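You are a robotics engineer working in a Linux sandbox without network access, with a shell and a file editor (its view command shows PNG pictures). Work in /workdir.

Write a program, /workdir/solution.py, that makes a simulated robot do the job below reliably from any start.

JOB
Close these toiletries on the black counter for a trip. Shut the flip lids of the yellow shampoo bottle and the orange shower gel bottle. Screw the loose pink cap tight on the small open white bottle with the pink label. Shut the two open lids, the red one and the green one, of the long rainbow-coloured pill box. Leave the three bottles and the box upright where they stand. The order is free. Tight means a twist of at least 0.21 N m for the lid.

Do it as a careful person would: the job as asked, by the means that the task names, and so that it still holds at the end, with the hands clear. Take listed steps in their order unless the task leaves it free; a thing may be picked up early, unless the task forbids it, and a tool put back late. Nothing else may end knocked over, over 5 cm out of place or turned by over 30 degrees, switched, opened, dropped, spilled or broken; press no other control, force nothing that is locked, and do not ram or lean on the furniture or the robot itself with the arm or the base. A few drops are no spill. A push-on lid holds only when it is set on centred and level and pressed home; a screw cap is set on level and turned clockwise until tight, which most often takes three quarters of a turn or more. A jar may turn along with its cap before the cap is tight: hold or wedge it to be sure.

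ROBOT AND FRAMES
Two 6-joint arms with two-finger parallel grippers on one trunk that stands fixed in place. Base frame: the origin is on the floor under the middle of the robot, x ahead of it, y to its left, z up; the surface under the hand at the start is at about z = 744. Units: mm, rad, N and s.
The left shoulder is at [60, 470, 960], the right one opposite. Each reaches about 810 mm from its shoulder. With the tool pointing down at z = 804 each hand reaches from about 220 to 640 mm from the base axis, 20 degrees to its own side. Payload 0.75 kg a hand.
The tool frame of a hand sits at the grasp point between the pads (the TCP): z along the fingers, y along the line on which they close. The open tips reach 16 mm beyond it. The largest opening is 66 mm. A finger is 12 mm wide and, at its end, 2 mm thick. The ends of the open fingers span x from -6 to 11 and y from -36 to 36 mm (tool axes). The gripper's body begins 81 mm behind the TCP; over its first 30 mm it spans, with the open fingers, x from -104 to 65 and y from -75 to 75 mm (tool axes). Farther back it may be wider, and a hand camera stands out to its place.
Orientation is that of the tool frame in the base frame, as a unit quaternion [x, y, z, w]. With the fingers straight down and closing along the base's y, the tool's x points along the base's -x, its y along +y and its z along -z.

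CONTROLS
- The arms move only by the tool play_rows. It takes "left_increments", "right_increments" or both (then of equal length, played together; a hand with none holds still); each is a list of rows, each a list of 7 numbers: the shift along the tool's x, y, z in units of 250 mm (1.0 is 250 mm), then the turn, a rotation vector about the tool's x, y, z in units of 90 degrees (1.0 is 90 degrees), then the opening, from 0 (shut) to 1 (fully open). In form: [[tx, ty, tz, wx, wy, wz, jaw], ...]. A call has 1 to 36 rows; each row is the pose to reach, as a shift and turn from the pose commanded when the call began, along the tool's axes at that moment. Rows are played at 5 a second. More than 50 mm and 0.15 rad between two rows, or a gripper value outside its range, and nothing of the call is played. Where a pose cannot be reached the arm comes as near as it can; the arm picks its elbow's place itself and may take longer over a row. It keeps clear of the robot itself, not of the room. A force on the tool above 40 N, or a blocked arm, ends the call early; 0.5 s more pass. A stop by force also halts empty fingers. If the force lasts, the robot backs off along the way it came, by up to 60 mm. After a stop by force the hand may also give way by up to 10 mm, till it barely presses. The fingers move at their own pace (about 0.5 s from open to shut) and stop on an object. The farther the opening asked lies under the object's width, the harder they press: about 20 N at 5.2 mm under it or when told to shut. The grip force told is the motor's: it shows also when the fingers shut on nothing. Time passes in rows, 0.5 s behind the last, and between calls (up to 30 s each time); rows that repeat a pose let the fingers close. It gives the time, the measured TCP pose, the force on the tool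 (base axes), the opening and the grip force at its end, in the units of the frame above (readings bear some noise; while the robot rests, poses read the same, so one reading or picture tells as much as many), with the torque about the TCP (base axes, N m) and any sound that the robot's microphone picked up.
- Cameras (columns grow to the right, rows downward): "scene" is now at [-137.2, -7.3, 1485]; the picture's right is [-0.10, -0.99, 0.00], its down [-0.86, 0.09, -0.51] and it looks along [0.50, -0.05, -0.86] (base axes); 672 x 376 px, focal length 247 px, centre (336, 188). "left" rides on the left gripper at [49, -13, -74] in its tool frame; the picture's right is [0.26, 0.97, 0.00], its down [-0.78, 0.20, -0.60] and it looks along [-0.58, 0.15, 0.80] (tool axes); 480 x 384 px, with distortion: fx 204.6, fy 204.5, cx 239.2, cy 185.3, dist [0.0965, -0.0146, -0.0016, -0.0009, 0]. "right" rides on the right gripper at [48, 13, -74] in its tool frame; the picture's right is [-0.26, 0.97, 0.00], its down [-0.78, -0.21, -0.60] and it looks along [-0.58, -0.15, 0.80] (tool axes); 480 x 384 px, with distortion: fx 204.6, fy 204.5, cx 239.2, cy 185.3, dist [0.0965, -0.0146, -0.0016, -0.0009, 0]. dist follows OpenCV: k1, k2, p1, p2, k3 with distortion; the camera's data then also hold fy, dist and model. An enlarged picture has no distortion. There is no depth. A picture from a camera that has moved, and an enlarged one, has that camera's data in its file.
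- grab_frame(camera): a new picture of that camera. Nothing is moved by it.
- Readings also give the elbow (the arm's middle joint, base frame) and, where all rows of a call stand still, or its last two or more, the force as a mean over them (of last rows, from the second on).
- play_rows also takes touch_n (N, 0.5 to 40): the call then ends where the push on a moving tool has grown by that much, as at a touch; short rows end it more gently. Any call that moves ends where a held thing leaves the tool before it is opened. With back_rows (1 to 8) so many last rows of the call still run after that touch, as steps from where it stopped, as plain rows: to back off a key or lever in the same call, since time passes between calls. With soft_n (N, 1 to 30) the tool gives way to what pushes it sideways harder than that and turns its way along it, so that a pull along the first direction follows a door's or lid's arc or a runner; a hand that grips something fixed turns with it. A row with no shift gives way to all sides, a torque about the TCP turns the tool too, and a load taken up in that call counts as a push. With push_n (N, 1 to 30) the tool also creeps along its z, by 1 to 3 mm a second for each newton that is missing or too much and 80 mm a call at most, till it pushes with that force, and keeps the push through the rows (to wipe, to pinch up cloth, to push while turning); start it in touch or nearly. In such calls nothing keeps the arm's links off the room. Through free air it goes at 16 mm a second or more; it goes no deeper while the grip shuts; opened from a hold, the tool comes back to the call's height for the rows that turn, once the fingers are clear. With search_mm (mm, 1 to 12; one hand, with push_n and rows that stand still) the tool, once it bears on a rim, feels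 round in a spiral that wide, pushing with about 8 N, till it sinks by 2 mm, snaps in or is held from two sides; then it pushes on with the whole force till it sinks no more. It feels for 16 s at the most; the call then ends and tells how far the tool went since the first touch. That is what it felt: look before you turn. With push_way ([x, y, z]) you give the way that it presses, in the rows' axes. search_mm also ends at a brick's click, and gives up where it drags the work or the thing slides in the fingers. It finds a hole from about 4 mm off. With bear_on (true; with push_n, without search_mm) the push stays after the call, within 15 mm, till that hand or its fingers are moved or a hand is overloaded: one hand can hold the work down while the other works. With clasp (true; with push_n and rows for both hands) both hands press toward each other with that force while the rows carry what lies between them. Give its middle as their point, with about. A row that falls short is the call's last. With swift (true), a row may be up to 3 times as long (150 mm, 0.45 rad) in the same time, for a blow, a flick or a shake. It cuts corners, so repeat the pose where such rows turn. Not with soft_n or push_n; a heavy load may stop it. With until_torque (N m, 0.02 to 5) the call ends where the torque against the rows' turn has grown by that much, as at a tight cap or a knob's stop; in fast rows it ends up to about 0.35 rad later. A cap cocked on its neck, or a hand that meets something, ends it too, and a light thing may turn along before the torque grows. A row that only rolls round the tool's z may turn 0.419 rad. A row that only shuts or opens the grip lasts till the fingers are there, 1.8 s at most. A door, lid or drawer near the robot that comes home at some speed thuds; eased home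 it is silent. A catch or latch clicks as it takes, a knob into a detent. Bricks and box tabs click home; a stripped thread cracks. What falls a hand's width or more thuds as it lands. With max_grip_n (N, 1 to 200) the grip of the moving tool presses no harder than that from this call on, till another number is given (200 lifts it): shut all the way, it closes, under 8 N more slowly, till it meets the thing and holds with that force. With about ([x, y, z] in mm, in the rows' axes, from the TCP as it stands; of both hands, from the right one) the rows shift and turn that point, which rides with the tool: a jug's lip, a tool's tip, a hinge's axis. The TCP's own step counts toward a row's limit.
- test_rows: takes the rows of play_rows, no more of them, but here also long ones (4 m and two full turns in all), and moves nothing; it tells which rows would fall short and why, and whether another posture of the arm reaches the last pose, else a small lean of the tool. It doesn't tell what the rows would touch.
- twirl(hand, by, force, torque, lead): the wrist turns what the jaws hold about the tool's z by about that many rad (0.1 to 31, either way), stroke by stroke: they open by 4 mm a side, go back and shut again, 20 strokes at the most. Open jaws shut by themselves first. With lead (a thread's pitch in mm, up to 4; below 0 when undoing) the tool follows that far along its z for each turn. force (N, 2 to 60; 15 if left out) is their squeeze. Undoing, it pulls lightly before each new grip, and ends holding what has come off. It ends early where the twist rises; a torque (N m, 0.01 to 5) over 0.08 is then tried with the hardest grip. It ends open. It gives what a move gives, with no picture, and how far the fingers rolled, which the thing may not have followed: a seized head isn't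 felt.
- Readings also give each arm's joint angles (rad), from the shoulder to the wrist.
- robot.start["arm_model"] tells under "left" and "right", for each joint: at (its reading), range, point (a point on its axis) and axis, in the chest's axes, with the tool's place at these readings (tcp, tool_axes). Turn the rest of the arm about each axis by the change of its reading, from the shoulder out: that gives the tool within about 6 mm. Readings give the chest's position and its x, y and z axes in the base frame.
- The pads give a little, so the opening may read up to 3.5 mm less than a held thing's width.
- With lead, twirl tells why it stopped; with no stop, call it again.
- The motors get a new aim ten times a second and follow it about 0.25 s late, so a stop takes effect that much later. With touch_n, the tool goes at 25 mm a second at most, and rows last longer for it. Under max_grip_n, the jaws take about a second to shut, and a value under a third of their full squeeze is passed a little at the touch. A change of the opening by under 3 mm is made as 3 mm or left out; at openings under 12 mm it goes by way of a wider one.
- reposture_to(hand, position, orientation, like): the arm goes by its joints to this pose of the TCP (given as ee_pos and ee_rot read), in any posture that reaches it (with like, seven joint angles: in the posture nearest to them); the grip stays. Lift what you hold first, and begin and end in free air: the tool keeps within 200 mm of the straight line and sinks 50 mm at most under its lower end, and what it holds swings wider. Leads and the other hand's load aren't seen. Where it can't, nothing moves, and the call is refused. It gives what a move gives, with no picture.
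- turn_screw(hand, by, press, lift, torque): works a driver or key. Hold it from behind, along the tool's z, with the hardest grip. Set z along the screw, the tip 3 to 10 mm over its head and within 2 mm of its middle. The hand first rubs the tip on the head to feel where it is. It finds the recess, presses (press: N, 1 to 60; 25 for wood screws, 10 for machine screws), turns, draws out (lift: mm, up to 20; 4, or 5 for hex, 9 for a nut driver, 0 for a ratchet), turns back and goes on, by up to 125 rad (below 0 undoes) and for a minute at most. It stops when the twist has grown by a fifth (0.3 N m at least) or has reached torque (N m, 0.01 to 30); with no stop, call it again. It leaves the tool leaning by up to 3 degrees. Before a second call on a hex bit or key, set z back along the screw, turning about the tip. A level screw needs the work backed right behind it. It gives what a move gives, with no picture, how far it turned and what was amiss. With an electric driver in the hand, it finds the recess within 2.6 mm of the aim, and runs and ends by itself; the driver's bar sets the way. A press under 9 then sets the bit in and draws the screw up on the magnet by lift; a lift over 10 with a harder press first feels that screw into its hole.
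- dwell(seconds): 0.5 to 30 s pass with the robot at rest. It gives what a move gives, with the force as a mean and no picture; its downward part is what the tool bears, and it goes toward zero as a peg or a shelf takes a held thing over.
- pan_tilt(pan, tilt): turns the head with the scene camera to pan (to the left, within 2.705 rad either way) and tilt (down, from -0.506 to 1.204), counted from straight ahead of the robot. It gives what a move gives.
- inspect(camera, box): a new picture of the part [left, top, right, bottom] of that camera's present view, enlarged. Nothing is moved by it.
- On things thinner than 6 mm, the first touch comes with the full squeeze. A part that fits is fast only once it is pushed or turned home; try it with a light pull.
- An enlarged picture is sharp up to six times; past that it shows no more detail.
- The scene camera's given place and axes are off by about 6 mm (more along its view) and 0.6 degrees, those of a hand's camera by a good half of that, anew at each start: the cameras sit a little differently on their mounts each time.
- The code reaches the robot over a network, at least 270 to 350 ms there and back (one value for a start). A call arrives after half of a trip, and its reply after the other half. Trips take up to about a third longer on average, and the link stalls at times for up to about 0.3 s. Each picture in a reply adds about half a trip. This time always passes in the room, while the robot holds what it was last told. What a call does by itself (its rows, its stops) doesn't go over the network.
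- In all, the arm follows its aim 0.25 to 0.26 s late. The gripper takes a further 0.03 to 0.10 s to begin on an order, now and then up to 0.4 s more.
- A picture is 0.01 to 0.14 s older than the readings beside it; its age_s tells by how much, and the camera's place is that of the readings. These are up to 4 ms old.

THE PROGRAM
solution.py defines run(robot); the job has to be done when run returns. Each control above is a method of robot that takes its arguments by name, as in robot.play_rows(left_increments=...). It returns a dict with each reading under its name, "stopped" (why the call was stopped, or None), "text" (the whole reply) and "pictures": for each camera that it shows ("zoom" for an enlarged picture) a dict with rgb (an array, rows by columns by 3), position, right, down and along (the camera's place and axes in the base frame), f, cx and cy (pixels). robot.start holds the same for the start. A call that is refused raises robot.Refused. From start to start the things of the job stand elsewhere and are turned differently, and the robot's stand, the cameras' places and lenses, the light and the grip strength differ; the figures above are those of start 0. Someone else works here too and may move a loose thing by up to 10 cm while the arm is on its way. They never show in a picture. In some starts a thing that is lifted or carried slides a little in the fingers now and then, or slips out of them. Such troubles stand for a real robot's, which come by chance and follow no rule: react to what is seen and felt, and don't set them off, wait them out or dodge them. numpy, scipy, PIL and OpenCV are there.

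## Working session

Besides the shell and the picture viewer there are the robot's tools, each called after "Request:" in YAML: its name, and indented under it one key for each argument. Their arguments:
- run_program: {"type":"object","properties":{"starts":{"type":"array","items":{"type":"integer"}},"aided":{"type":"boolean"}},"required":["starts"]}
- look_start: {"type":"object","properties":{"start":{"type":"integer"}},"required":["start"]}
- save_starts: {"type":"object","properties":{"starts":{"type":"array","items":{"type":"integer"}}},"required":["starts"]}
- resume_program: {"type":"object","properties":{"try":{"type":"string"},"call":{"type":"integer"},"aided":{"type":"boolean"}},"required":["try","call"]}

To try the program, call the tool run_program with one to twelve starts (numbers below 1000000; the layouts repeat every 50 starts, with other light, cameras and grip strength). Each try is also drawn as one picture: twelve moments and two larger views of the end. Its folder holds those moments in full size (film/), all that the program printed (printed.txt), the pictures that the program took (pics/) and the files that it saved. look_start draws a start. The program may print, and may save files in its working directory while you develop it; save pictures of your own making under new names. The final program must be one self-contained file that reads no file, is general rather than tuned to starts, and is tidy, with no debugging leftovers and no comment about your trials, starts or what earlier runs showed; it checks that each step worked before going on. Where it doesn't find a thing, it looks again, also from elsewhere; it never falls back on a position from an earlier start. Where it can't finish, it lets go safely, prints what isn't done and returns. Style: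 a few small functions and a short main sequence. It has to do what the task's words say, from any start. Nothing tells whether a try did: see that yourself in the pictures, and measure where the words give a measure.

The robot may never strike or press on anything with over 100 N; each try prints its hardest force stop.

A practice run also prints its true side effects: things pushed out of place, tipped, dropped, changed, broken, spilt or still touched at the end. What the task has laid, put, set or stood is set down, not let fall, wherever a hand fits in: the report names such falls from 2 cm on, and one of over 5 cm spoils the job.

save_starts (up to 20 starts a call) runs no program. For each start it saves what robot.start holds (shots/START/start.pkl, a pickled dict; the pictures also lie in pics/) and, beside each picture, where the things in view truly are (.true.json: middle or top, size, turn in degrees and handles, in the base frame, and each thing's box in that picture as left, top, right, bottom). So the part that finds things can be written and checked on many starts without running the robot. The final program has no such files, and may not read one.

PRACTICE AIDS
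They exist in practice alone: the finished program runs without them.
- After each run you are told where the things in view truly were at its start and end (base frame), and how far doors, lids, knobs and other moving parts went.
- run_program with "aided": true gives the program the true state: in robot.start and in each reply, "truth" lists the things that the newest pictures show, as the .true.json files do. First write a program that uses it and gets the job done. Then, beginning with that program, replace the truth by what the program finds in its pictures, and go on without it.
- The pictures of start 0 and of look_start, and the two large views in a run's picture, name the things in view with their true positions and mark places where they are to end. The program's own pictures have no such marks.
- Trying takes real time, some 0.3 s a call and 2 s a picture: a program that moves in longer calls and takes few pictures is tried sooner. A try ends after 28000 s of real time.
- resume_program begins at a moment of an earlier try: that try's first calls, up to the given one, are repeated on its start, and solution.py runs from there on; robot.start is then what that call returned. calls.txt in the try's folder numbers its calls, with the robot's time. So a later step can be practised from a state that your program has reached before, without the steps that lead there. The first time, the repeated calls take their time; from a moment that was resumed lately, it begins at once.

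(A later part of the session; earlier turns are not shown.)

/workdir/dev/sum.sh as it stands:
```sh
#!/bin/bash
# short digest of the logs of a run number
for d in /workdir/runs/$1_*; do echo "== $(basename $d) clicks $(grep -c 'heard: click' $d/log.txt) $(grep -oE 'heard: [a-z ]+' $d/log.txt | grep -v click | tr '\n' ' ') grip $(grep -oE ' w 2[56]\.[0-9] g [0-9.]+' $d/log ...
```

Request:
run_program:
  starts: [30,31,32,33,34,35,36,37,38,39]

```text
start 30: the program ran to its end; ended at 608 s after 419 calls; force stops 0; side effects: none; picture: runs/031_start30/film.png
truly, at the start (base frame, mm): junior shampoo bottle flip lid middle [410.0, 290.0, 958.0], turned to 50.0 degrees (shut 0.0, open 150.0); shower gel bottle flip lid middle [390.0, -170.0, 938.0], turned to 50.0 degrees (shut 0.0, open 150.0); polish remover bottle middle [356.0, 182.0, 810.0], turned -150.0 degrees; flip middle [266.0, -124.0, 789.0], turned to 80.0 degrees (shut 0.0, open 125.0); flip middle [240.0, -50.0, 789.0], turned to 80.0 degrees (shut 0.0, open 125.0); shower gel bottle middle [380.0, -170.0, 832.0], turned -90.0 degrees; flip middle [267.0, -68.0, 768.0], turned to -0.0 degrees (shut 0.0, open 125.0); flip middle [275.0, -93.0, 768.0], turned to -0.0 degrees (shut 0.0, open 125.0); flip middle [249.0, -19.0, 768.0], turned to -0.0 degrees (shut 0.0, open 125.0); flip middle [240.0, 5.0, 768.0], turned to -0.0 degrees (shut 0.0, open 125.0); pill box middle [257.0, -44.0, 755.0], turned 110.0 degrees; flip middle [232.0, 30.0, 768.0], turned to -0.0 degrees (shut 0.0, open 125.0); lid middle [290.0, 90.0, 753.0], turned -90.0 degrees; junior shampoo bottle middle [400.0, 290.0, 841.0], turned -90.0 degrees; sponge middle [530.0, -140.0, 760.0]; tumbler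 middle [540.0, 60.0, 790.0], turned -90.0 degrees
truly, at the end (base frame, mm): junior shampoo bottle flip lid middle [400.0, 290.0, 944.0], turned to -0.0 degrees (shut 0.0, open 150.0); shower gel bottle flip lid middle [380.0, -170.0, 924.0], turned to -0.0 degrees (shut 0.0, open 150.0); polish remover bottle middle [355.0, 181.0, 810.0], turned -149.0 degrees; flip middle [287.0, -114.0, 768.0], turned to -0.0 degrees (shut 0.0, open 125.0); flip middle [260.0, -40.0, 768.0], turned to -0.0 degrees (shut 0.0, open 125.0); lid middle [355.0, 181.0, 872.0], turned 154.0 degrees; junior shampoo bottle middle [400.0, 290.0, 841.0], turned -90.0 degrees; spare pump head middle [522.0, 449.0, 895.0], slid to -0.0 (shut 0.0, open 11.0); shower gel bottle middle [380.0, -170.0, 832.0], turned -90.0 degrees; spare pump middle [530.0, 450.0, 813.0], turned -82.0 degrees; clear spare bottle middle [530.0, 450.0, 805.0], turned -82.0 degrees; flip middle [278.0, -89.0, 768.0], turned to -0.0 degrees (shut 0.0, open 125.0); blue refill cap middle [640.0, 350.0, 910.0], turned -98.0 degrees; flip middle [269.0, -65.0, 768.0], turned to -0.0 degrees (shut 0.0, open 125.0)
truly, parts that move: junior shampoo bottle flip lid turns from 0 (shut) to 150 (open) degrees: 50 at the start, -0 to 50 on the way, -0 at the end; shower gel bottle flip lid turns from 0 (shut) to 150 (open) degrees: 50 at the start, -0 to 50 on the way, -0 at the end; flip turns from 0 (shut) to 125 (open) degrees: 80 at the start, 80 to 80 on the way, 80 at the end; flip turns from 0 (shut) to 125 (open) degrees: 80 at the start, -0 to 80 on the way, -0 at the end; flip turns from 0 (shut) to 125 (open) degrees: -0 at the start, -0 to -0 on the way, -0 at the end; flip turns from 0 (shut) to 125 (open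) degrees: -0 at the start, -0 to -0 on the way, -0 at the end; flip turns from 0 (shut) to 125 (open) degrees: -0 at the start, -0 to -0 on the way, -0 at the end; flip turns from 0 (shut) to 125 (open) degrees: -0 at the start, -0 to -0 on the way, -0 at the end
Everything is shut.

start 31: the program ran to its end; ended at 695 s after 498 calls; force stops 0; side effects: none; picture: runs/031_start31/film.png
truly, at the start (base frame, mm): junior shampoo bottle flip lid middle [510.0, 290.0, 958.0], turned to 50.0 degrees (shut 0.0, open 150.0); shower gel bottle flip lid middle [490.0, -170.0, 938.0], turned to 50.0 degrees (shut 0.0, open 150.0); polish remover bottle middle [446.0, 106.0, 810.0], turned -10.0 degrees; flip middle [540.0, -19.0, 789.0], turned to 80.0 degrees (shut 0.0, open 125.0); flip middle [462.0, -20.0, 789.0], turned to 80.0 degrees (shut 0.0, open 125.0); flip middle [384.0, -2.0, 768.0], turned to -0.0 degrees (shut 0.0, open 125.0); shower gel bottle middle [480.0, -170.0, 832.0], turned -90.0 degrees; flip middle [410.0, -2.0, 768.0], turned to -0.0 degrees (shut 0.0, open 125.0); flip middle [436.0, -2.0, 768.0], turned to -0.0 degrees (shut 0.0, open 125.0); junior shampoo bottle middle [500.0, 290.0, 841.0], turned -90.0 degrees; lid middle [390.0, 90.0, 753.0], turned -90.0 degrees; flip middle [488.0, -1.0, 768.0], turned to -0.0 degrees (shut 0.0, open 125.0); pill box middle [462.0, -2.0, 755.0], turned -179.0 degrees; flip middle [514.0, 0.0, 768.0], turned to -0.0 degrees (shut 0.0, open 125.0)
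truly, at the end (base frame, mm): junior shampoo bottle flip lid middle [500.0, 290.0, 944.0], turned to -0.0 degrees (shut 0.0, open 150.0); shower gel bottle flip lid middle [479.0, -170.0, 924.0], turned to -0.0 degrees (shut 0.0, open 150.0); polish remover bottle middle [446.0, 105.0, 810.0], turned -15.0 degrees; flip middle [544.0, 4.0, 768.0], turned to -0.0 degrees (shut 0.0, open 125.0); flip middle [466.0, 2.0, 768.0], turned to -0.0 degrees (shut 0.0, open 125.0); junior shampoo bottle middle [500.0, 290.0, 841.0], turned -90.0 degrees; lid middle [446.0, 105.0, 872.0], turned 67.0 degrees; shower gel bottle middle [480.0, -170.0, 832.0], turned -90.0 degrees; spare pump head middle [622.0, 449.0, 895.0], slid to -0.0 (shut 0.0, open 11.0)
truly, parts that move: junior shampoo bottle flip lid turns from 0 (shut) to 150 (open) degrees: 50 at the start, -0 to 50 on the way, -0 at the end; shower gel bottle flip lid turns from 0 (shut) to 150 (open) degrees: 50 at the start, -0 to 50 on the way, -0 at the end; flip turns from 0 (shut) to 125 (open) degrees: 80 at the start, 80 to 80 on the way, 80 at the end; flip turns from 0 (shut) to 125 (open) degrees: 80 at the start, -0 to 80 on the way, -0 at the end; flip turns from 0 (shut) to 125 (open) degrees: -0 at the start, -0 to -0 on the way, -0 at the end; flip turns from 0 (shut) to 125 (open) degrees: -0 at the start, -0 to -0 on the way, -0 at the end; flip turns from 0 (shut) to 125 (open) degrees: -0 at the start, -0 to -0 on the way, -0 at the end; flip turns from 0 (shut) to 125 (open) degrees: -0 at the start, -0 to -0 on the way, -0 at the end
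Starting the step over: the white bottle has slid in the fingers.
Everything is shut.

start 32: the program ran to its end; ended at 652 s after 437 calls; force stops 0; side effects: none; picture: runs/031_start32/film.png
truly, at the start (base frame, mm): junior shampoo bottle flip lid middle [460.0, 290.0, 958.0], turned to 50.0 degrees (shut 0.0, open 150.0); shower gel bottle flip lid middle [440.0, -170.0, 938.0], turned to 50.0 degrees (shut 0.0, open 150.0); polish remover bottle middle [461.0, 117.0, 810.0], turned 141.0 degrees; flip middle [437.0, -60.0, 789.0], turned to 80.0 degrees (shut 0.0, open 125.0); flip middle [361.0, -45.0, 789.0], turned to 80.0 degrees (shut 0.0, open 125.0); shower gel bottle middle [430.0, -170.0, 832.0], turned -90.0 degrees; flip middle [288.0, -11.0, 768.0], turned to -0.0 degrees (shut 0.0, open 125.0); flip middle [313.0, -16.0, 768.0], turned to -0.0 degrees (shut 0.0, open 125.0); flip middle [339.0, -21.0, 768.0], turned to -0.0 degrees (shut 0.0, open 125.0); flip middle [390.0, -31.0, 768.0], turned to -0.0 degrees (shut 0.0, open 125.0); flip middle [415.0, -36.0, 768.0], turned to -0.0 degrees (shut 0.0, open 125.0); pill box middle [364.0, -27.0, 755.0], turned 169.0 degrees; lid middle [340.0, 90.0, 753.0], turned -90.0 degrees; spare pump head middle [572.0, 449.0, 895.0], slid to -0.0 (shut 0.0, open 11.0); sponge middle [580.0, -140.0, 760.0]; soap pump head middle [554.0, 939.0, 755.0], slid to -0.0 (shut 0.0, open 11.0)
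truly, at the end (base frame, mm): junior shampoo bottle flip lid middle [450.0, 290.0, 944.0], turned to -0.0 degrees (shut 0.0, open 150.0); shower gel bottle flip lid middle [430.0, -170.0, 924.0], turned to -0.0 degrees (shut 0.0, open 150.0); polish remover bottle middle [459.0, 116.0, 810.0], turned 141.0 degrees; flip middle [444.0, -44.0, 768.0], turned to -0.0 degrees (shut 0.0, open 125.0); flip middle [368.0, -28.0, 768.0], turned to -0.0 degrees (shut 0.0, open 125.0); junior shampoo bottle middle [450.0, 290.0, 841.0], turned -90.0 degrees; shower gel bottle middle [430.0, -170.0, 832.0], turned -90.0 degrees; spare pump head middle [572.0, 449.0, 895.0], slid to -0.0 (shut 0.0, open 11.0); lid middle [459.0, 116.0, 872.0], turned 77.0 degrees; spare pump middle [580.0, 450.0, 813.0], turned -82.0 degrees
truly, parts that move: junior shampoo bottle flip lid turns from 0 (shut) to 150 (open) degrees: 50 at the start, -0 to 50 on the way, -0 at the end; shower gel bottle flip lid turns from 0 (shut) to 150 (open) degrees: 50 at the start, -0 to 50 on the way, -0 at the end; flip turns from 0 (shut) to 125 (open) degrees: 80 at the start, 80 to 80 on the way, 80 at the end; flip turns from 0 (shut) to 125 (open) degrees: 80 at the start, -0 to 80 on the way, -0 at the end; flip turns from 0 (shut) to 125 (open) degrees: -0 at the start, -0 to -0 on the way, -0 at the end; flip turns from 0 (shut) to 125 (open) degrees: -0 at the start, -0 to -0 on the way, -0 at the end; flip turns from 0 (shut) to 125 (open) degrees: -0 at the start, -0 to -0 on the way, -0 at the end; flip turns from 0 (shut) to 125 (open) degrees: -0 at the start, -0 to -0 on the way, -0 at the end
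Everything is shut.

start 33: the program ran to its end; ended at 695 s after 482 calls; force stops 0; side effects: none; picture: runs/031_start33/film.png
truly, at the start (base frame, mm): junior shampoo bottle flip lid middle [460.0, 290.0, 958.0], turned to 50.0 degrees (shut 0.0, open 150.0); shower gel bottle flip lid middle [440.0, -170.0, 938.0], turned to 50.0 degrees (shut 0.0, open 150.0); polish remover bottle middle [427.0, 139.0, 810.0], turned -106.0 degrees; flip middle [347.0, -130.0, 789.0], turned to 80.0 degrees (shut 0.0, open 125.0); flip middle [356.0, -208.0, 789.0], turned to 80.0 degrees (shut 0.0, open 125.0); shower gel bottle middle [430.0, -170.0, 832.0], turned -90.0 degrees; flip middle [331.0, -158.0, 768.0], turned to -0.0 degrees (shut 0.0, open 125.0); flip middle [334.0, -184.0, 768.0], turned to -0.0 degrees (shut 0.0, open 125.0); flip middle [340.0, -236.0, 768.0], turned to -0.0 degrees (shut 0.0, open 125.0); flip middle [343.0, -262.0, 768.0], turned to -0.0 degrees (shut 0.0, open 125.0); lid middle [340.0, 90.0, 753.0], turned -90.0 degrees; pill box middle [338.0, -210.0, 755.0], turned -83.0 degrees; flip middle [346.0, -288.0, 768.0], turned to -0.0 degrees (shut 0.0, open 125.0); junior shampoo bottle middle [450.0, 290.0, 841.0], turned -90.0 degrees; sponge middle [580.0, -140.0, 760.0]; tumbler middle [590.0, 60.0, 790.0], turned -90.0 degrees
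truly, at the end (base frame, mm): junior shampoo bottle flip lid middle [450.0, 290.0, 944.0], turned to -0.0 degrees (shut 0.0, open 150.0); shower gel bottle flip lid middle [430.0, -170.0, 924.0], turned to -0.0 degrees (shut 0.0, open 150.0); polish remover bottle middle [430.0, 137.0, 810.0], turned -104.0 degrees; flip middle [333.0, -128.0, 768.0], turned to -0.0 degrees (shut 0.0, open 125.0); flip middle [341.0, -206.0, 768.0], turned to -0.0 degrees (shut 0.0, open 125.0); junior shampoo bottle middle [450.0, 290.0, 841.0], turned -90.0 degrees; flip middle [350.0, -284.0, 768.0], turned to -0.0 degrees (shut 0.0, open 125.0); flip middle [347.0, -258.0, 768.0], turned to -0.0 degrees (shut 0.0, open 125.0); flip middle [344.0, -232.0, 768.0], turned to -0.0 degrees (shut 0.0, open 125.0); lid middle [430.0, 137.0, 872.0], turned 124.0 degrees; shower gel bottle middle [430.0, -170.0, 832.0], turned -90.0 degrees; flip middle [338.0, -180.0, 768.0], turned to -0.0 degrees (shut 0.0, open 125.0); spare pump head middle [572.0, 449.0, 895.0], slid to -0.0 (shut 0.0, open 11.0); pill box middle [342.0, -206.0, 755.0], turned -84.0 degrees; flip middle [336.0, -154.0, 768.0], turned to -0.0 degrees (shut 0.0, open 125.0); spare pump middle [580.0, 450.0, 813.0], turned -82.0 degrees
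truly, parts that move: junior shampoo bottle flip lid turns from 0 (shut) to 150 (open) degrees: 50 at the start, -0 to 50 on the way, -0 at the end; shower gel bottle flip lid turns from 0 (shut) to 150 (open) degrees: 50 at the start, -0 to 50 on the way, -0 at the end; flip turns from 0 (shut) to 125 (open) degrees: 80 at the start, 80 to 80 on the way, 80 at the end; flip turns from 0 (shut) to 125 (open) degrees: 80 at the start, -0 to 80 on the way, -0 at the end; flip turns from 0 (shut) to 125 (open) degrees: -0 at the start, -0 to -0 on the way, -0 at the end; flip turns from 0 (shut) to 125 (open) degrees: -0 at the start, -0 to -0 on the way, -0 at the end; flip turns from 0 (shut) to 125 (open) degrees: -0 at the start, -0 to -0 on the way, -0 at the end; flip turns from 0 (shut) to 125 (open) degrees: -0 at the start, -0 to -0 on the way, -0 at the end
Starting the step over: the white bottle has slid in the fingers.
Everything is shut.

start 34: the program ran to its end; ended at 733 s after 519 calls; force stops 0; side effects: none; picture: runs/031_start34/film.png
truly, at the start (base frame, mm): junior shampoo bottle flip lid middle [460.0, 240.0, 958.0], turned to 50.0 degrees (shut 0.0, open 150.0); shower gel bottle flip lid middle [440.0, -220.0, 938.0], turned to 50.0 degrees (shut 0.0, open 150.0); polish remover bottle middle [439.0, -49.0, 810.0], turned 68.0 degrees; flip middle [296.0, -297.0, 789.0], turned to 80.0 degrees (shut 0.0, open 125.0); flip middle [297.0, -219.0, 789.0], turned to 80.0 degrees (shut 0.0, open 125.0); shower gel bottle middle [430.0, -220.0, 832.0], turned -90.0 degrees; spare pump head middle [572.0, 399.0, 895.0], slid to -0.0 (shut 0.0, open 11.0); flip middle [315.0, -271.0, 768.0], turned to -0.0 degrees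 (shut 0.0, open 125.0); flip middle [316.0, -245.0, 768.0], turned to -0.0 degrees (shut 0.0, open 125.0); spare pump middle [580.0, 400.0, 813.0], turned -82.0 degrees; scrubbing brush middle [627.0, -300.0, 786.0], turned 5.0 degrees; flip middle [316.0, -193.0, 768.0], turned to -0.0 degrees (shut 0.0, open 125.0); pill box middle [315.0, -219.0, 755.0], turned 89.0 degrees; flip middle [317.0, -167.0, 768.0], turned to -0.0 degrees (shut 0.0, open 125.0); flip middle [317.0, -141.0, 768.0], turned to -0.0 degrees (shut 0.0, open 125.0); sponge middle [580.0, -190.0, 760.0]
truly, at the end (base frame, mm): junior shampoo bottle flip lid middle [449.0, 240.0, 944.0], turned to -0.0 degrees (shut 0.0, open 150.0); shower gel bottle flip lid middle [429.0, -220.0, 924.0], turned to -0.0 degrees (shut 0.0, open 150.0); polish remover bottle middle [439.0, -49.0, 810.0], turned 57.0 degrees; flip middle [317.0, -295.0, 768.0], turned to -0.0 degrees (shut 0.0, open 125.0); flip middle [318.0, -217.0, 768.0], turned to -0.0 degrees (shut 0.0, open 125.0); flip middle [318.0, -269.0, 768.0], turned to -0.0 degrees (shut 0.0, open 125.0); junior shampoo bottle middle [450.0, 240.0, 841.0], turned -90.0 degrees; flip middle [318.0, -243.0, 768.0], turned to -0.0 degrees (shut 0.0, open 125.0); shower gel bottle middle [430.0, -220.0, 832.0], turned -90.0 degrees; flip middle [318.0, -191.0, 768.0], turned to -0.0 degrees (shut 0.0, open 125.0); spare pump head middle [572.0, 399.0, 895.0], slid to -0.0 (shut 0.0, open 11.0); pill box middle [317.0, -217.0, 755.0], turned 89.0 degrees; flip middle [319.0, -165.0, 768.0], turned to -0.0 degrees (shut 0.0, open 125.0); flip middle [319.0, -139.0, 768.0], turned to -0.0 degrees (shut 0.0, open 125.0); spare pump middle [580.0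, 400.0, 813.0], turned -82.0 degrees; lid middle [439.0, -49.0, 872.0], turned 39.0 degrees
truly, parts that move: junior shampoo bottle flip lid turns from 0 (shut) to 150 (open) degrees: 50 at the start, -0 to 50 on the way, -0 at the end; shower gel bottle flip lid turns from 0 (shut) to 150 (open) degrees: 50 at the start, -0 to 50 on the way, -0 at the end; flip turns from 0 (shut) to 125 (open) degrees: 80 at the start, 80 to 80 on the way, 80 at the end; flip turns from 0 (shut) to 125 (open) degrees: 80 at the start, -0 to 80 on the way, -0 at the end; spare pump head slides from 0 (shut) to 11 (open) mm: -0 at the start, -0 to -0 on the way, -0 at the end; flip turns from 0 (shut) to 125 (open) degrees: -0 at the start, -0 to -0 on the way, -0 at the end; flip turns from 0 (shut) to 125 (open) degrees: -0 at the start, -0 to -0 on the way, -0 at the end; flip turns from 0 (shut) to 125 (open) degrees: -0 at the start, -0 to -0 on the way, -0 at the end
Starting the step over: the white bottle has slid in the fingers.
Everything is shut.

start 35: the program ran to its end; ended at 489 s after 304 calls; force stops 0; side effects: none; picture: runs/031_start35/film.png
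truly, at the start (base frame, mm): junior shampoo bottle flip lid middle [510.0, 290.0, 958.0], turned to 50.0 degrees (shut 0.0, open 150.0); shower gel bottle flip lid middle [490.0, -170.0, 938.0], turned to 50.0 degrees (shut 0.0, open 150.0); polish remover bottle middle [415.0, 160.0, 810.0], turned 96.0 degrees; flip middle [355.0, -100.0, 789.0], turned to 80.0 degrees (shut 0.0, open 125.0); flip middle [379.0, -26.0, 789.0], turned to 80.0 degrees (shut 0.0, open 125.0); flip middle [381.0, -81.0, 768.0], turned to -0.0 degrees (shut 0.0, open 125.0); flip middle [389.0, -56.0, 768.0], turned to -0.0 degrees (shut 0.0, open 125.0); shower gel bottle middle [480.0, -170.0, 832.0], turned -90.0 degrees; flip middle [405.0, -7.0, 768.0], turned to -0.0 degrees (shut 0.0, open 125.0); pill box middle [396.0, -31.0, 755.0], turned 72.0 degrees; flip middle [413.0, 18.0, 768.0], turned to -0.0 degrees (shut 0.0, open 125.0); flip middle [420.0, 43.0, 768.0], turned to -0.0 degrees (shut 0.0, open 125.0); lid middle [390.0, 90.0, 753.0], turned -90.0 degrees
truly, at the end (base frame, mm): junior shampoo bottle flip lid middle [500.0, 290.0, 944.0], turned to -0.0 degrees (shut 0.0, open 150.0); shower gel bottle flip lid middle [480.0, -170.0, 924.0], turned to -0.0 degrees (shut 0.0, open 150.0); polish remover bottle middle [415.0, 160.0, 810.0], turned 96.0 degrees; flip middle [375.0, -104.0, 768.0], turned to -0.0 degrees (shut 0.0, open 125.0); flip middle [399.0, -30.0, 768.0], turned to -0.0 degrees (shut 0.0, open 125.0); junior shampoo bottle middle [500.0, 290.0, 841.0], turned -90.0 degrees; shower gel bottle middle [480.0, -170.0, 832.0], turned -90.0 degrees; spare pump head middle [622.0, 449.0, 895.0], slid to -0.0 (shut 0.0, open 11.0)
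truly, parts that move: junior shampoo bottle flip lid turns from 0 (shut) to 150 (open) degrees: 50 at the start, -0 to 50 on the way, -0 at the end; shower gel bottle flip lid turns from 0 (shut) to 150 (open) degrees: 50 at the start, -0 to 50 on the way, -0 at the end; flip turns from 0 (shut) to 125 (open) degrees: 80 at the start, 80 to 80 on the way, 80 at the end; flip turns from 0 (shut) to 125 (open) degrees: 80 at the start, -0 to 80 on the way, -0 at the end; flip turns from 0 (shut) to 125 (open) degrees: -0 at the start, -0 to -0 on the way, -0 at the end; flip turns from 0 (shut) to 125 (open) degrees: -0 at the start, -0 to -0 on the way, -0 at the end; flip turns from 0 (shut) to 125 (open) degrees: -0 at the start, -0 to -0 on the way, -0 at the end; flip turns from 0 (shut) to 125 (open) degrees: -0 at the start, -0 to -0 on the way, -0 at the end
Starting the step over: there is no way to work on the white bottle.
Starting the step over: there is no way to work on the white bottle.
Starting the step over: there is no way to work on the white bottle.
Starting the step over: there is no way to work on the white bottle.
Starting the step over: there is no way to work on the white bottle.
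Starting the step over: there is no way to work on the white bottle.
Not done: screw the pink cap tight.

start 36: the program ran to its end; ended at 662 s after 464 calls; force stops 0; side effects: none; picture: runs/031_start36/film.png
truly, at the start (base frame, mm): junior shampoo bottle flip lid middle [460.0, 290.0, 958.0], turned to 50.0 degrees (shut 0.0, open 150.0); shower gel bottle flip lid middle [440.0, -170.0, 938.0], turned to 50.0 degrees (shut 0.0, open 150.0); polish remover bottle middle [485.0, 38.0, 810.0], turned -6.0 degrees; flip middle [343.0, -10.0, 789.0], turned to 80.0 degrees (shut 0.0, open 125.0); flip middle [420.0, -26.0, 789.0], turned to 80.0 degrees (shut 0.0, open 125.0); shower gel bottle middle [430.0, -170.0, 832.0], turned -90.0 degrees; flip middle [365.0, -34.0, 768.0], turned to -0.0 degrees (shut 0.0, open 125.0); flip middle [390.0, -39.0, 768.0], turned to -0.0 degrees (shut 0.0, open 125.0); flip middle [441.0, -49.0, 768.0], turned to -0.0 degrees (shut 0.0, open 125.0); pill box middle [416.0, -43.0, 755.0], turned -12.0 degrees; flip middle [467.0, -54.0, 768.0], turned to -0.0 degrees (shut 0.0, open 125.0); flip middle [492.0, -60.0, 768.0], turned to -0.0 degrees (shut 0.0, open 125.0); lid middle [340.0, 90.0, 753.0], turned -90.0 degrees; spare pump head middle [572.0, 449.0, 895.0], slid to -0.0 (shut 0.0, open 11.0); spare pump middle [580.0, 450.0, 813.0], turned -82.0 degrees; soap pump head middle [554.0, 939.0, 755.0], slid to -0.0 (shut 0.0, open 11.0)
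truly, at the end (base frame, mm): junior shampoo bottle flip lid middle [450.0, 290.0, 944.0], turned to -0.0 degrees (shut 0.0, open 150.0); shower gel bottle flip lid middle [430.0, -170.0, 924.0], turned to -0.0 degrees (shut 0.0, open 150.0); polish remover bottle middle [485.0, 41.0, 810.0], turned -7.0 degrees; flip middle [345.0, -22.0, 768.0], turned to -0.0 degrees (shut 0.0, open 125.0); flip middle [421.0, -39.0, 768.0], turned to -0.0 degrees (shut 0.0, open 125.0); junior shampoo bottle middle [450.0, 290.0, 841.0], turned -90.0 degrees; shower gel bottle middle [430.0, -170.0, 832.0], turned -90.0 degrees; spare pump head middle [572.0, 449.0, 895.0], slid to -0.0 (shut 0.0, open 11.0); spare pump middle [580.0, 450.0, 813.0], turned -82.0 degrees
truly, parts that move: junior shampoo bottle flip lid turns from 0 (shut) to 150 (open) degrees: 50 at the start, -0 to 50 on the way, -0 at the end; shower gel bottle flip lid turns from 0 (shut) to 150 (open) degrees: 50 at the start, -0 to 50 on the way, -0 at the end; flip turns from 0 (shut) to 125 (open) degrees: 80 at the start, 80 to 80 on the way, 80 at the end; flip turns from 0 (shut) to 125 (open) degrees: 80 at the start, -0 to 80 on the way, -0 at the end; flip turns from 0 (shut) to 125 (open) degrees: -0 at the start, -0 to -0 on the way, -0 at the end; flip turns from 0 (shut) to 125 (open) degrees: -0 at the start, -0 to -0 on the way, -0 at the end; flip turns from 0 (shut) to 125 (open) degrees: -0 at the start, -0 to -0 on the way, -0 at the end; flip turns from 0 (shut) to 125 (open) degrees: -0 at the start, -0 to -0 on the way, -0 at the end
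Everything is shut.

start 37: the program ran to its end; ended at 740 s after 557 calls; force stops 0; side effects: none; picture: runs/031_start37/film.png
truly, at the start (base frame, mm): junior shampoo bottle flip lid middle [460.0, 340.0, 958.0], turned to 50.0 degrees (shut 0.0, open 150.0); shower gel bottle flip lid middle [440.0, -120.0, 938.0], turned to 50.0 degrees (shut 0.0, open 150.0); polish remover bottle middle [495.0, 231.0, 810.0], turned 39.0 degrees; flip middle [249.0, -29.0, 789.0], turned to 80.0 degrees (shut 0.0, open 125.0); flip middle [310.0, 20.0, 789.0], turned to 80.0 degrees (shut 0.0, open 125.0); shower gel bottle middle [430.0, -120.0, 832.0], turned -90.0 degrees; flip middle [281.0, -27.0, 768.0], turned to -0.0 degrees (shut 0.0, open 125.0); flip middle [301.0, -11.0, 768.0], turned to -0.0 degrees (shut 0.0, open 125.0); flip middle [342.0, 22.0, 768.0], turned to -0.0 degrees (shut 0.0, open 125.0); flip middle [362.0, 38.0, 768.0], turned to -0.0 degrees (shut 0.0, open 125.0); pill box middle [321.0, 6.0, 755.0], turned 39.0 degrees; flip middle [382.0, 54.0, 768.0], turned to -0.0 degrees (shut 0.0, open 125.0); lid middle [340.0, 140.0, 753.0], turned -90.0 degrees; spare pump head middle [572.0, 499.0, 895.0], slid to -0.0 (shut 0.0, open 11.0); sponge middle [580.0, -90.0, 760.0]
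truly, at the end (base frame, mm): junior shampoo bottle flip lid middle [449.0, 340.0, 944.0], turned to -0.0 degrees (shut 0.0, open 150.0); shower gel bottle flip lid middle [430.0, -120.0, 924.0], turned to -0.0 degrees (shut 0.0, open 150.0); polish remover bottle middle [496.0, 232.0, 810.0], turned 39.0 degrees; flip middle [263.0, -43.0, 768.0], turned to -0.0 degrees (shut 0.0, open 125.0); flip middle [324.0, 6.0, 768.0], turned to -0.0 degrees (shut 0.0, open 125.0); junior shampoo bottle middle [450.0, 340.0, 841.0], turned -90.0 degrees; lid middle [496.0, 232.0, 872.0], turned 53.0 degrees; spare pump head middle [572.0, 499.0, 895.0], slid to -0.0 (shut 0.0, open 11.0); shower gel bottle middle [430.0, -120.0, 832.0], turned -90.0 degrees; spare pump middle [580.0, 500.0, 813.0], turned -82.0 degrees
truly, parts that move: junior shampoo bottle flip lid turns from 0 (shut) to 150 (open) degrees: 50 at the start, -0 to 50 on the way, -0 at the end; shower gel bottle flip lid turns from 0 (shut) to 150 (open) degrees: 50 at the start, -0 to 50 on the way, -0 at the end; flip turns from 0 (shut) to 125 (open) degrees: 80 at the start, 80 to 80 on the way, 80 at the end; flip turns from 0 (shut) to 125 (open) degrees: 80 at the start, -0 to 80 on the way, -0 at the end; flip turns from 0 (shut) to 125 (open) degrees: -0 at the start, -0 to -0 on the way, -0 at the end; flip turns from 0 (shut) to 125 (open) degrees: -0 at the start, -0 to -0 on the way, -0 at the end; flip turns from 0 (shut) to 125 (open) degrees: -0 at the start, -0 to -0 on the way, -0 at the end; flip turns from 0 (shut) to 125 (open) degrees: -0 at the start, -0 to -0 on the way, -0 at the end
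Starting the step over: the white bottle has moved.
Everything is shut.

start 38: the program ran to its end; ended at 673 s after 482 calls; force stops 0; side effects: none; picture: runs/031_start38/film.png
truly, at the start (base frame, mm): junior shampoo bottle flip lid middle [460.0, 340.0, 958.0], turned to 50.0 degrees (shut 0.0, open 150.0); shower gel bottle flip lid middle [440.0, -120.0, 938.0], turned to 50.0 degrees (shut 0.0, open 150.0); polish remover bottle middle [408.0, 27.0, 810.0], turned 14.0 degrees; flip middle [360.0, -5.0, 789.0], turned to 80.0 degrees (shut 0.0, open 125.0); flip middle [359.0, -83.0, 789.0], turned to 80.0 degrees (shut 0.0, open 125.0); shower gel bottle middle [430.0, -120.0, 832.0], turned -90.0 degrees; flip middle [340.0, -109.0, 768.0], turned to -0.0 degrees (shut 0.0, open 125.0); flip middle [339.0, -135.0, 768.0], turned to -0.0 degrees (shut 0.0, open 125.0); flip middle [339.0, -161.0, 768.0], turned to -0.0 degrees (shut 0.0, open 125.0); flip middle [340.0, -57.0, 768.0], turned to -0.0 degrees (shut 0.0, open 125.0); flip middle [341.0, -31.0, 768.0], turned to -0.0 degrees (shut 0.0, open 125.0); pill box middle [341.0, -83.0, 755.0], turned -91.0 degrees; spare pump head middle [572.0, 499.0, 895.0], slid to -0.0 (shut 0.0, open 11.0); lid middle [340.0, 140.0, 753.0], turned -90.0 degrees; spare pump middle [580.0, 500.0, 813.0], turned -82.0 degrees
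truly, at the end (base frame, mm): junior shampoo bottle flip lid middle [450.0, 340.0, 944.0], turned to -0.0 degrees (shut 0.0, open 150.0); shower gel bottle flip lid middle [430.0, -120.0, 924.0], turned to -0.0 degrees (shut 0.0, open 150.0); polish remover bottle middle [408.0, 25.0, 810.0], turned 2.0 degrees; flip middle [342.0, -7.0, 768.0], turned to -0.0 degrees (shut 0.0, open 125.0); flip middle [341.0, -85.0, 768.0], turned to -0.0 degrees (shut 0.0, open 125.0); junior shampoo bottle middle [450.0, 340.0, 841.0], turned -90.0 degrees; flip middle [340.0, -163.0, 768.0], turned to -0.0 degrees (shut 0.0, open 125.0); spare pump head middle [572.0, 499.0, 895.0], slid to -0.0 (shut 0.0, open 11.0); flip middle [340.0, -137.0, 768.0], turned to -0.0 degrees (shut 0.0, open 125.0); shower gel bottle middle [430.0, -120.0, 832.0], turned -90.0 degrees; flip middle [341.0, -111.0, 768.0], turned to -0.0 degrees (shut 0.0, open 125.0); spare pump middle [580.0, 500.0, 813.0], turned -82.0 degrees; lid middle [408.0, 25.0, 872.0], turned 149.0 degrees
truly, parts that move: junior shampoo bottle flip lid turns from 0 (shut) to 150 (open) degrees: 50 at the start, -0 to 50 on the way, -0 at the end; shower gel bottle flip lid turns from 0 (shut) to 150 (open) degrees: 50 at the start, -0 to 50 on the way, -0 at the end; flip turns from 0 (shut) to 125 (open) degrees: 80 at the start, 80 to 80 on the way, 80 at the end; flip turns from 0 (shut) to 125 (open) degrees: 80 at the start, 76.2 to 80 on the way, 76.2 at the end; flip turns from 0 (shut) to 125 (open) degrees: -0 at the start, -0 to -0 on the way, -0 at the end; flip turns from 0 (shut) to 125 (open) degrees: -0 at the start, -0 to -0 on the way, -0 at the end; flip turns from 0 (shut) to 125 (open) degrees: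 -0 at the start, -0 to -0 on the way, -0 at the end; flip turns from 0 (shut) to 125 (open) degrees: -0 at the start, -0 to -0 on the way, -0 at the end
Everything is shut.

start 39: the program ran to its end; ended at 663 s after 514 calls; force stops 0; side effects: none; picture: runs/031_start39/film.png
truly, at the start (base frame, mm): junior shampoo bottle flip lid middle [460.0, 240.0, 958.0], turned to 50.0 degrees (shut 0.0, open 150.0); shower gel bottle flip lid middle [440.0, -220.0, 938.0], turned to 50.0 degrees (shut 0.0, open 150.0); polish remover bottle middle [483.0, 85.0, 810.0], turned -78.0 degrees; flip middle [277.0, -290.0, 789.0], turned to 80.0 degrees (shut 0.0, open 125.0); flip middle [292.0, -213.0, 789.0], turned to 80.0 degrees (shut 0.0, open 125.0); shower gel bottle middle [430.0, -220.0, 832.0], turned -90.0 degrees; flip middle [316.0, -192.0, 768.0], turned to -0.0 degrees (shut 0.0, open 125.0); flip middle [306.0, -243.0, 768.0], turned to -0.0 degrees (shut 0.0, open 125.0); flip middle [321.0, -166.0, 768.0], turned to -0.0 degrees (shut 0.0, open 125.0); flip middle [301.0, -268.0, 768.0], turned to -0.0 degrees (shut 0.0, open 125.0); flip middle [326.0, -141.0, 768.0], turned to -0.0 degrees (shut 0.0, open 125.0); lid middle [340.0, 40.0, 753.0], turned -90.0 degrees; pill box middle [310.0, -217.0, 755.0], turned 79.0 degrees; junior shampoo bottle middle [450.0, 240.0, 841.0], turned -90.0 degrees; sponge middle [580.0, -190.0, 760.0]; scrubbing brush middle [627.0, -300.0, 786.0], turned 5.0 degrees
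truly, at the end (base frame, mm): junior shampoo bottle flip lid middle [449.0, 240.0, 944.0], turned to -0.0 degrees (shut 0.0, open 150.0); shower gel bottle flip lid middle [430.0, -220.0, 924.0], turned to -0.0 degrees (shut 0.0, open 150.0); polish remover bottle middle [486.0, 82.0, 810.0], turned -81.0 degrees; flip middle [298.0, -292.0, 768.0], turned to -0.0 degrees (shut 0.0, open 125.0); flip middle [314.0, -216.0, 768.0], turned to -0.0 degrees (shut 0.0, open 125.0); flip middle [303.0, -267.0, 768.0], turned to -0.0 degrees (shut 0.0, open 125.0); junior shampoo bottle middle [450.0, 240.0, 841.0], turned -90.0 degrees; flip middle [309.0, -241.0, 768.0], turned to -0.0 degrees (shut 0.0, open 125.0); shower gel bottle middle [430.0, -220.0, 832.0], turned -90.0 degrees; flip middle [319.0, -190.0, 768.0], turned to -0.0 degrees (shut 0.0, open 125.0); pill box middle [313.0, -215.0, 755.0], turned 79.0 degrees; spare pump head middle [572.0, 399.0, 895.0], slid to -0.0 (shut 0.0, open 11.0); flip middle [324.0, -165.0, 768.0], turned to -0.0 degrees (shut 0.0, open 125.0); flip middle [329.0, -139.0, 768.0], turned to -0.0 degrees (shut 0.0, open 125.0); spare pump middle [580.0, 400.0, 813.0], turned -82.0 degrees; lid middle [486.0, 82.0, 872.0], turned 71.0 degrees
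truly, parts that move: junior shampoo bottle flip lid turns from 0 (shut) to 150 (open) degrees: 50 at the start, -0 to 50 on the way, -0 at the end; shower gel bottle flip lid turns from 0 (shut) to 150 (open) degrees: 50 at the start, -0 to 50 on the way, -0 at the end; flip turns from 0 (shut) to 125 (open) degrees: 80 at the start, 80 to 80 on the way, 80 at the end; flip turns from 0 (shut) to 125 (open) degrees: 80 at the start, -0 to 80 on the way, -0 at the end; flip turns from 0 (shut) to 125 (open) degrees: -0 at the start, -0 to -0 on the way, -0 at the end; flip turns from 0 (shut) to 125 (open) degrees: -0 at the start, -0 to -0 on the way, -0 at the end; flip turns from 0 (shut) to 125 (open) degrees: -0 at the start, -0 to -0 on the way, -0 at the end; flip turns from 0 (shut) to 125 (open) degrees: -0 at the start, -0 to -0 on the way, -0 at the end
Everything is shut.
```

```bash
cd /workdir && dev/sum.sh 031 420; for k in 31 33 34 37; do echo "=== $k"; grep -B7 -A3 "PRINT Starting" runs/031_start$k/log.txt | cut -c1-170; done; grep -E "sight|WORK" runs/031_start35/log.txt | tail -12 | cut -c1-170
```

```text
== 031_start30 clicks 2  grip 33.0
 AIM off [-3.7 -0.8] fit 0.37; off [-1.3 -1.4] fit 0.55;| SETON True searched rim 119.5| TWIST 0.40 at 1.95|

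== 031_start31 clicks 2  grip 33.0
PRINT Starting the step over: the has slid in the fingers.| AIM off [2.3 0.1] fit 0.37; off [-0.1 0. ] fit 0.48;| SETON True direct rim 122.4| TWIST 0.43 at 2.00|

== 031_start32 clicks 2  grip 32.9
 AIM off [ 2.2 -0.1] fit 0.35; off [ 0.2 -0.7] fit 0.53;| SETON True direct rim 122.0| TWIST 0.40 at 1.87|

== 031_start33 clicks 2  grip 25.0
PRINT Starting the step over: the has slid in the fingers.| AIM off [-0.9 0. ] fit 0.38; off [-0.1 -0.5] fit 0.47;| SETON True direct rim 122.7| TWIST 0.40 at 1.86|

== 031_start34 clicks 2  grip 22.4
PRINT Starting the step over: the has slid in the fingers.| AIM off [0.4 0.4] fit 0.51; off [ 0.3 -0.5] fit 0.59;| SETON True searched rim 120.7| TWIST 0.40 at 1.86|

== 031_start35 clicks 2  grip 
PRINT Starting the step over: there is no way to work on the .|PRINT Starting the step over: there is no way to work on the .|PRINT Starting the step over: there is no way to work on the .|PRINT Starting the step over: there is no way to work on the .|PRINT Starting the step over: there is no way to work on the .|PRINT Starting the step over: there is no way to work on the .|PRINT Not done: screw the tight.|

== 031_start36 clicks 2  grip 32.4
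 AIM off [ 2.3 -1.2] fit 0.39; off [-1.1 0.5] fit 0.54;| SETON True direct rim 120.4| TWIST 0.42 at 1.87|

== 031_start37 clicks 2  grip 33.2
PRINT Starting the step over: the has moved.| AIM off [ 1.3 -0.3] fit 0.41; off [0.1 0. ] fit 0.49;| SETON True direct rim 121.6| TWIST 0.39 at 1.87|

== 031_start38 clicks 2  grip 26.7
 AIM off [ 2.6 -1.7] fit 0.37; off [0. 0.4] fit 0.57;| SETON True direct rim 122.4| TWIST 0.38 at 1.95|

== 031_start39 clicks 2  grip 33.0
 AIM off [2.4 0.7] fit 0.39; off [-0.1 1.5] fit 0.44;| SETON True searched rim 123.7| TWIST 0.39 at 1.79|

=== 31
#280 418.1 play_2 l [447.7 105.2 815.3]  tilt 58.5 F [ 2.2 -2.2  0. ] Mz -0.22 w 44.4 g 33.1 q6 2.27   
#281 419.4 play_2 l [445.9 108.4 823.7] err [-2.2  3.2 -7.3] 0.8 tilt 57.8 F [  6.7 -13.1 -11.4] Mz 0.02 w 44.4 g 32.8 q6 2.23   
   HANG slide -2.6 lean 2.2 foot [444.5 108.  754.4] mid [446.4 109.6 820.8] 0.5s
    284 hang white bottle [444.5 108. ]  [0.07, 0.08, 0.41]
#285 423.1 play_2 l [434.  116.6 831.8] err [0.7 1.  0.8] 0.5 tilt 58.4 F [  5.4  -9.1 -11.7] Mz -0.13 w 44.4 g 33.2 q6 2.26   
   HANG slide 11.7 lean 1.8 foot [439.7 115.3 748.1] mid [440.9 117.  814.6] 0.6s
    288 hang white bottle [439.7 115.3]  [0.06, 0.09, 0.44]
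PRINT Starting the step over: the white bottle has slid in the fingers.
#289 426.4 play_2 l [433.6 113.9 831.8] err [ 1.2 -0.5  4.2] 0.7 tilt 59.3 F [-5.1 12.2  6. ] Mz -0.34 w 44.2 g 32.8 q6 2.25   
#290 427.6 play_2 l [433.6 112.9 832.7]  tilt 59.6 F [-4.1 12.   6. ] Mz -0.37 w 47.4 g 0.2 q6 2.25   
#291 428.9 play_2 l [433.  111.8 832.2]  tilt 59.7 F [-3.   8.2  6.4] Mz -0.22 w 51.4 g 0.1 q6 2.26   
=== 33
#271 407.4 play_1 l [422.1 138.2 818.1] err [ 0.6  0.3 -0.7] 0.2 tilt 44.0 F [-8.9 10.2  5.9] Mz 0.35 w 65.9 g 0.0 q6 2.03   
#272 408.4 play_1 l [424.1 137.6 816.5] err [-0.2 -0.3  0.5] 0.4 tilt 43.9 F [-8.2 11.1  6.6] Mz 0.37 w 65.9 g 0.0 q6 2.04   
#273 409.4 play_1 l [424.8 136.7 817.4]  tilt 44.1 F [0.4 1.  0.2] Mz -0.17 w 65.9 g 0.1 q6 2.04   
#274 411.3 play_2 l [425.2 137.1 817.5]  tilt 44.4 F [ 3.7 -7.8  0.1] Mz 0.38 w 44.5 g 24.1 q6 2.05   
#275 412.4 play_1 l [424.5 138.7 826.8] err [ 0.2  0.8 -4.2] 0.3 tilt 44.2 F [  0.5  -0.2 -11.1] Mz -0.35 w 45.1 g 1.1 q6 1.99   
   HANG slide 9.3 lean 1.5 foot [423.4 139.  745.6] mid [425.2 138.9 812.1] 0.5s
    278 hang white bottle [423.4 139. ]  [0.09, 0.23, 0.45]
PRINT Starting the step over: the white bottle has slid in the fingers.
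#279 415.4 play_2 l [423.3 137.3 829.4] err [ 1.  -1.5  4.2] 0.5 tilt 45.9 F [ 4.5 -5.3  5.7] Mz -0.27 w 44.5 g 25.2 q6 2.06   
#280 416.6 play_2 l [422.4 139.4 827.7]  tilt 45.9 F [ 2.9 -4.8  4.3] Mz 0.13 w 47.7 g 0.7 q6 2.06   
#281 417.8 play_2 l [422.5 138.7 828.1]  tilt 46.0 F [ 3.1 -2.   4.7] Mz -0.34 w 51.5 g 0.0 q6 2.07   
=== 34
#273 403.0 play_2 l [434.4 -45.1 817.9]  tilt 59.1 F [ 3.7 -4.2  0.2] Mz 0.05 w 44.6 g 23.6 q6 -2.31   
#274 404.0 play_1 l [430.5 -42.4 818.2] err [ -3.1   1.7 -12.8] 0.9 tilt 57.7 F [  9.7 -12.2 -12.7] Mz -0.24 w 44.6 g 23.1 q6 -2.21   
   HANG slide 0.9 lean 1.0 foot [429.  -40.5 745.4] mid [429.6 -41.5 811.8] 0.4s
    277 hang white bottle [429.  -40.5]  [0.4, 0.13, 0.46]
#278 407.3 play_3 l [420.4 -27.4 834.5] err [ 1.9 -1.1  3.5] 0.5 tilt 58.7 F [ 10.6 -13.   -9.8] Mz 0.24 w 45.0 g 23.8 q6 -2.35   
   HANG slide 17.9 lean 0.2 foot [420.2 -32.6 744.7] mid [420.4 -32.4 811.2] 0.5s
    281 hang white bottle [420.2 -32.6]  [0.5, -0.0, 0.51]
PRINT Starting the step over: the white bottle has slid in the fingers.
#282 410.6 play_2 l [418.8 -26.9 835.4] err [-1.5  0.6  1.5] 0.5 tilt 58.9 F [ 0.8 -2.2  0.8] Mz 0.14 w 44.7 g 24.0 q6 -2.35   
#283 411.8 play_2 l [418.9 -26.6 834.4]  tilt 58.5 F [ 3.3 -3.4  0.3] Mz -0.26 w 47.8 g 0.1 q6 -2.35   
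#284 413.0 play_2 l [419.8 -26.6 835.2]  tilt 58.9 F [ 3.4 -4.8  1. ] Mz 0.07 w 51.7 g 0.0 q6 -2.38   
=== 37
    286 sight white bottle [488.2 228.4]  [0.33, 0.47, 0.12]
   PLAN carry the white bottle left z [0.53, 0.67, -0.52] x [-0.32, -0.41, -0.85] cost 1.6 q [0.9, 0.9, 1.4, -1.1, 1.3, 2.2]
#287 403.5 repos l [ 415.9  259.3 1089.2]  tilt 58.0 F [-8.4 14.7 -5.2] Mz -0.29 w 66.1 g 0.0 q6 1.79   
    289 confirm white bottle [487.9 228.1]  [0.32, 0.44]
#290 407.4 play_11 l [463.4 194.7 843. ] err [2.  0.  0.9] 0.4 tilt 58.5 F [-10.7  13.8   4.8] Mz 0.3 w 66.1 g 0.0 q6 2.19   
   learn left tcp shift [ 0.8 -1.   0.2] rms 0.35 0.6s
    295 confirm white bottle [487.9 228.1]  [0.07, 0.09, 0.08]
PRINT Starting the step over: the white bottle has moved.
#296 413.9 play_5 l [437.5 161.9 866.2] err [-0.2  1.7 -3.1] 0.6 tilt 59.2 F [-0.5  2.7 -8.3] Mz -0.31 w 66.1 g 0.0 q6 2.16   
#297 416.7 play_10 l [ 386.1  241.  1096.5] err [-3.1  1.5  1. ] 0.7 tilt 58.2 F [ 0.   1.2 -8.8] Mz -0.27 w 66.1 g 0.0 q6 1.84   
#298 420.0 repos l [ 241.3  370.7 1086.8]  tilt 34.7 F [ 9.  -0.9  8.5] Mz -0.14 w 66.1 g 0.1 q6 -1.23   
    211 sight white bottle [416.1 160.4]  [0.43, 0.47, 0.3]
    217 sight pink cap [390.9  89.7]  [0.73, 0.4, 0.32]
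    227 sight white bottle [416.3 160.2]  [0.46, 0.49, 0.39]
    233 sight pink cap [390.9  89.6]  [0.73, 0.33, 0.46]
    243 sight white bottle [416.1 160.3]  [0.44, 0.47, 0.24]
    249 sight pink cap [391.2  89.9]  [0.7, 0.48, 0.08]
    259 sight white bottle [416.4 160.2]  [0.45, 0.47, 0.37]
    265 sight pink cap [391.   89.7]  [0.72, 0.37, 0.32]
    275 sight white bottle [416.6 160.1]  [0.46, 0.48, 0.38]
    281 sight pink cap [391.3  89.7]  [0.72, 0.43, 0.33]
    291 sight white bottle [416.6 160.1]  [0.46, 0.48, 0.37]
    297 sight pink cap [391.2  89.8]  [0.71, 0.43, 0.28]
```

View /workdir/runs/031_start36/film.png

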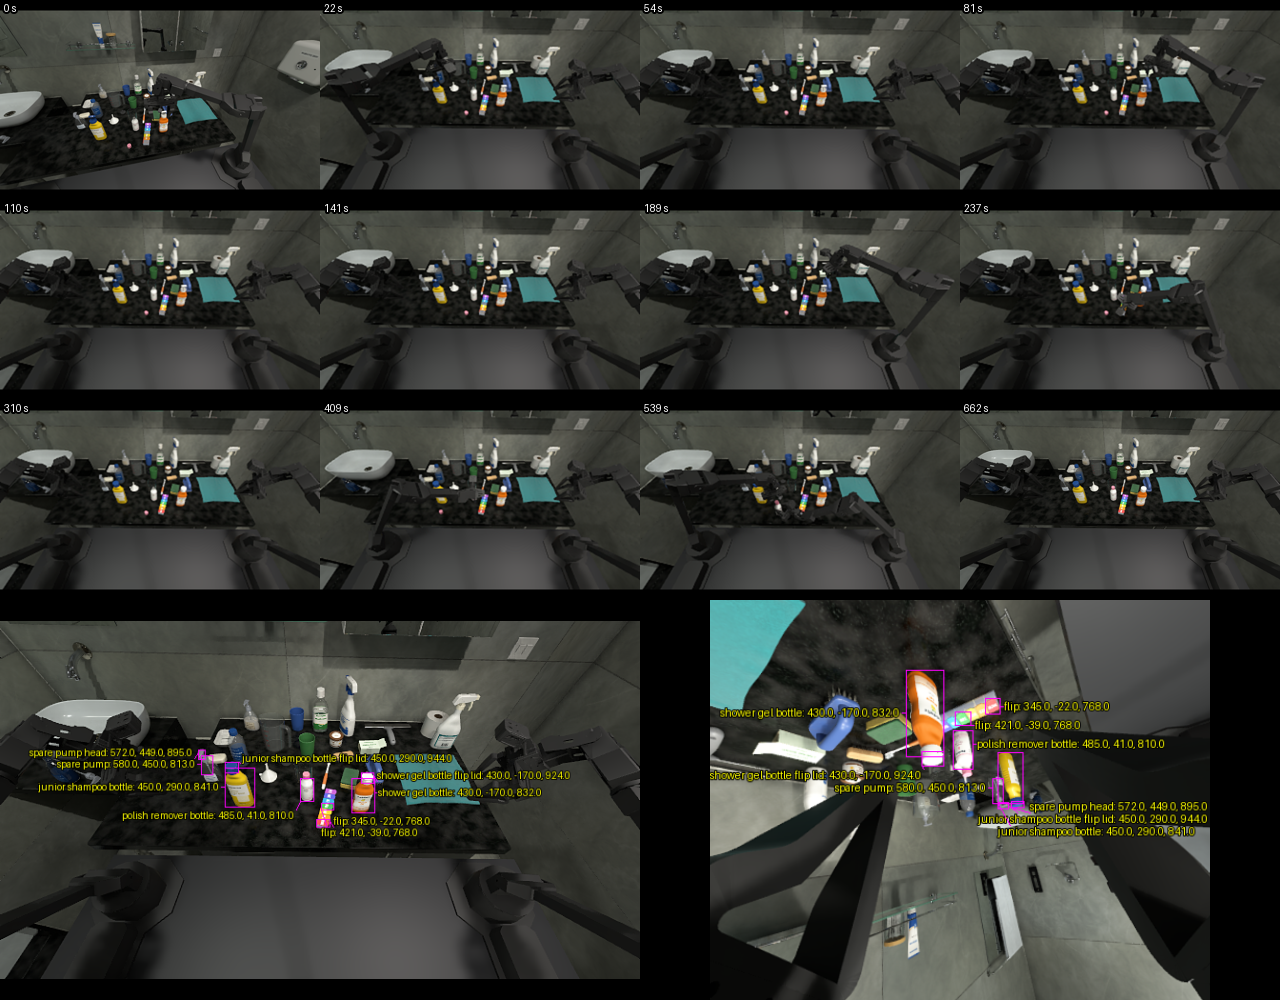

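```bash
cd /workdir && cat dev/lay.py | cut -c1-250
```

```text
LAYOUTS=[[408.0, -47.0, 430.0, -170.0, 297.0, -98.0, 99.0], [491.0, 8.0, 430.0, -220.0, 327.0, -61.0, -143.0], [408.0, 74.0, 380.0, -170.0, 334.0, -48.0, -29.0], [480.0, 189.0, 430.0, -170.0, 313.0, -123.0, -65.0], [496.0, -65.0, 480.0, -220.0, 383.0
LAYOUTS+=[[429,40,430,-120,335,-40,-72],[466,20,480,-170,370,-94,106],[382,152,380,-170,305,-75,-177],[470,-69,430,-170,294,-194,84],[474,-110,430,-220,331,-97,-12],[478,238,430,-120,376,-5,19],[463,0,480,-170,372,-91,93],[484,208,430,-120,403,-15,-1

def true_scene(k):
    bx,by,gx,gy,px,py,yaw=map(float,LAYOUTS[k]); C=np.array([gx-90,gy+260])
    return {SHAMPOO:np.array([*(C+[110,200]),0,0.87]),GEL:np.array([gx,gy,0,0.87]),PILL_BOX:np.array([px,py,np.radians(yaw+90),1.4,1.4]),
            BOTTLE:np.array([bx,by,0.]),CAP:np.array([*C,0.])}
def which(truth):
    c=[t['centre'][:2] for t in truth]
    return max(range(20),key=lambda k:(LAYOUTS[k][:2] in c)+(LAYOUTS[k][4:6] in c))
```

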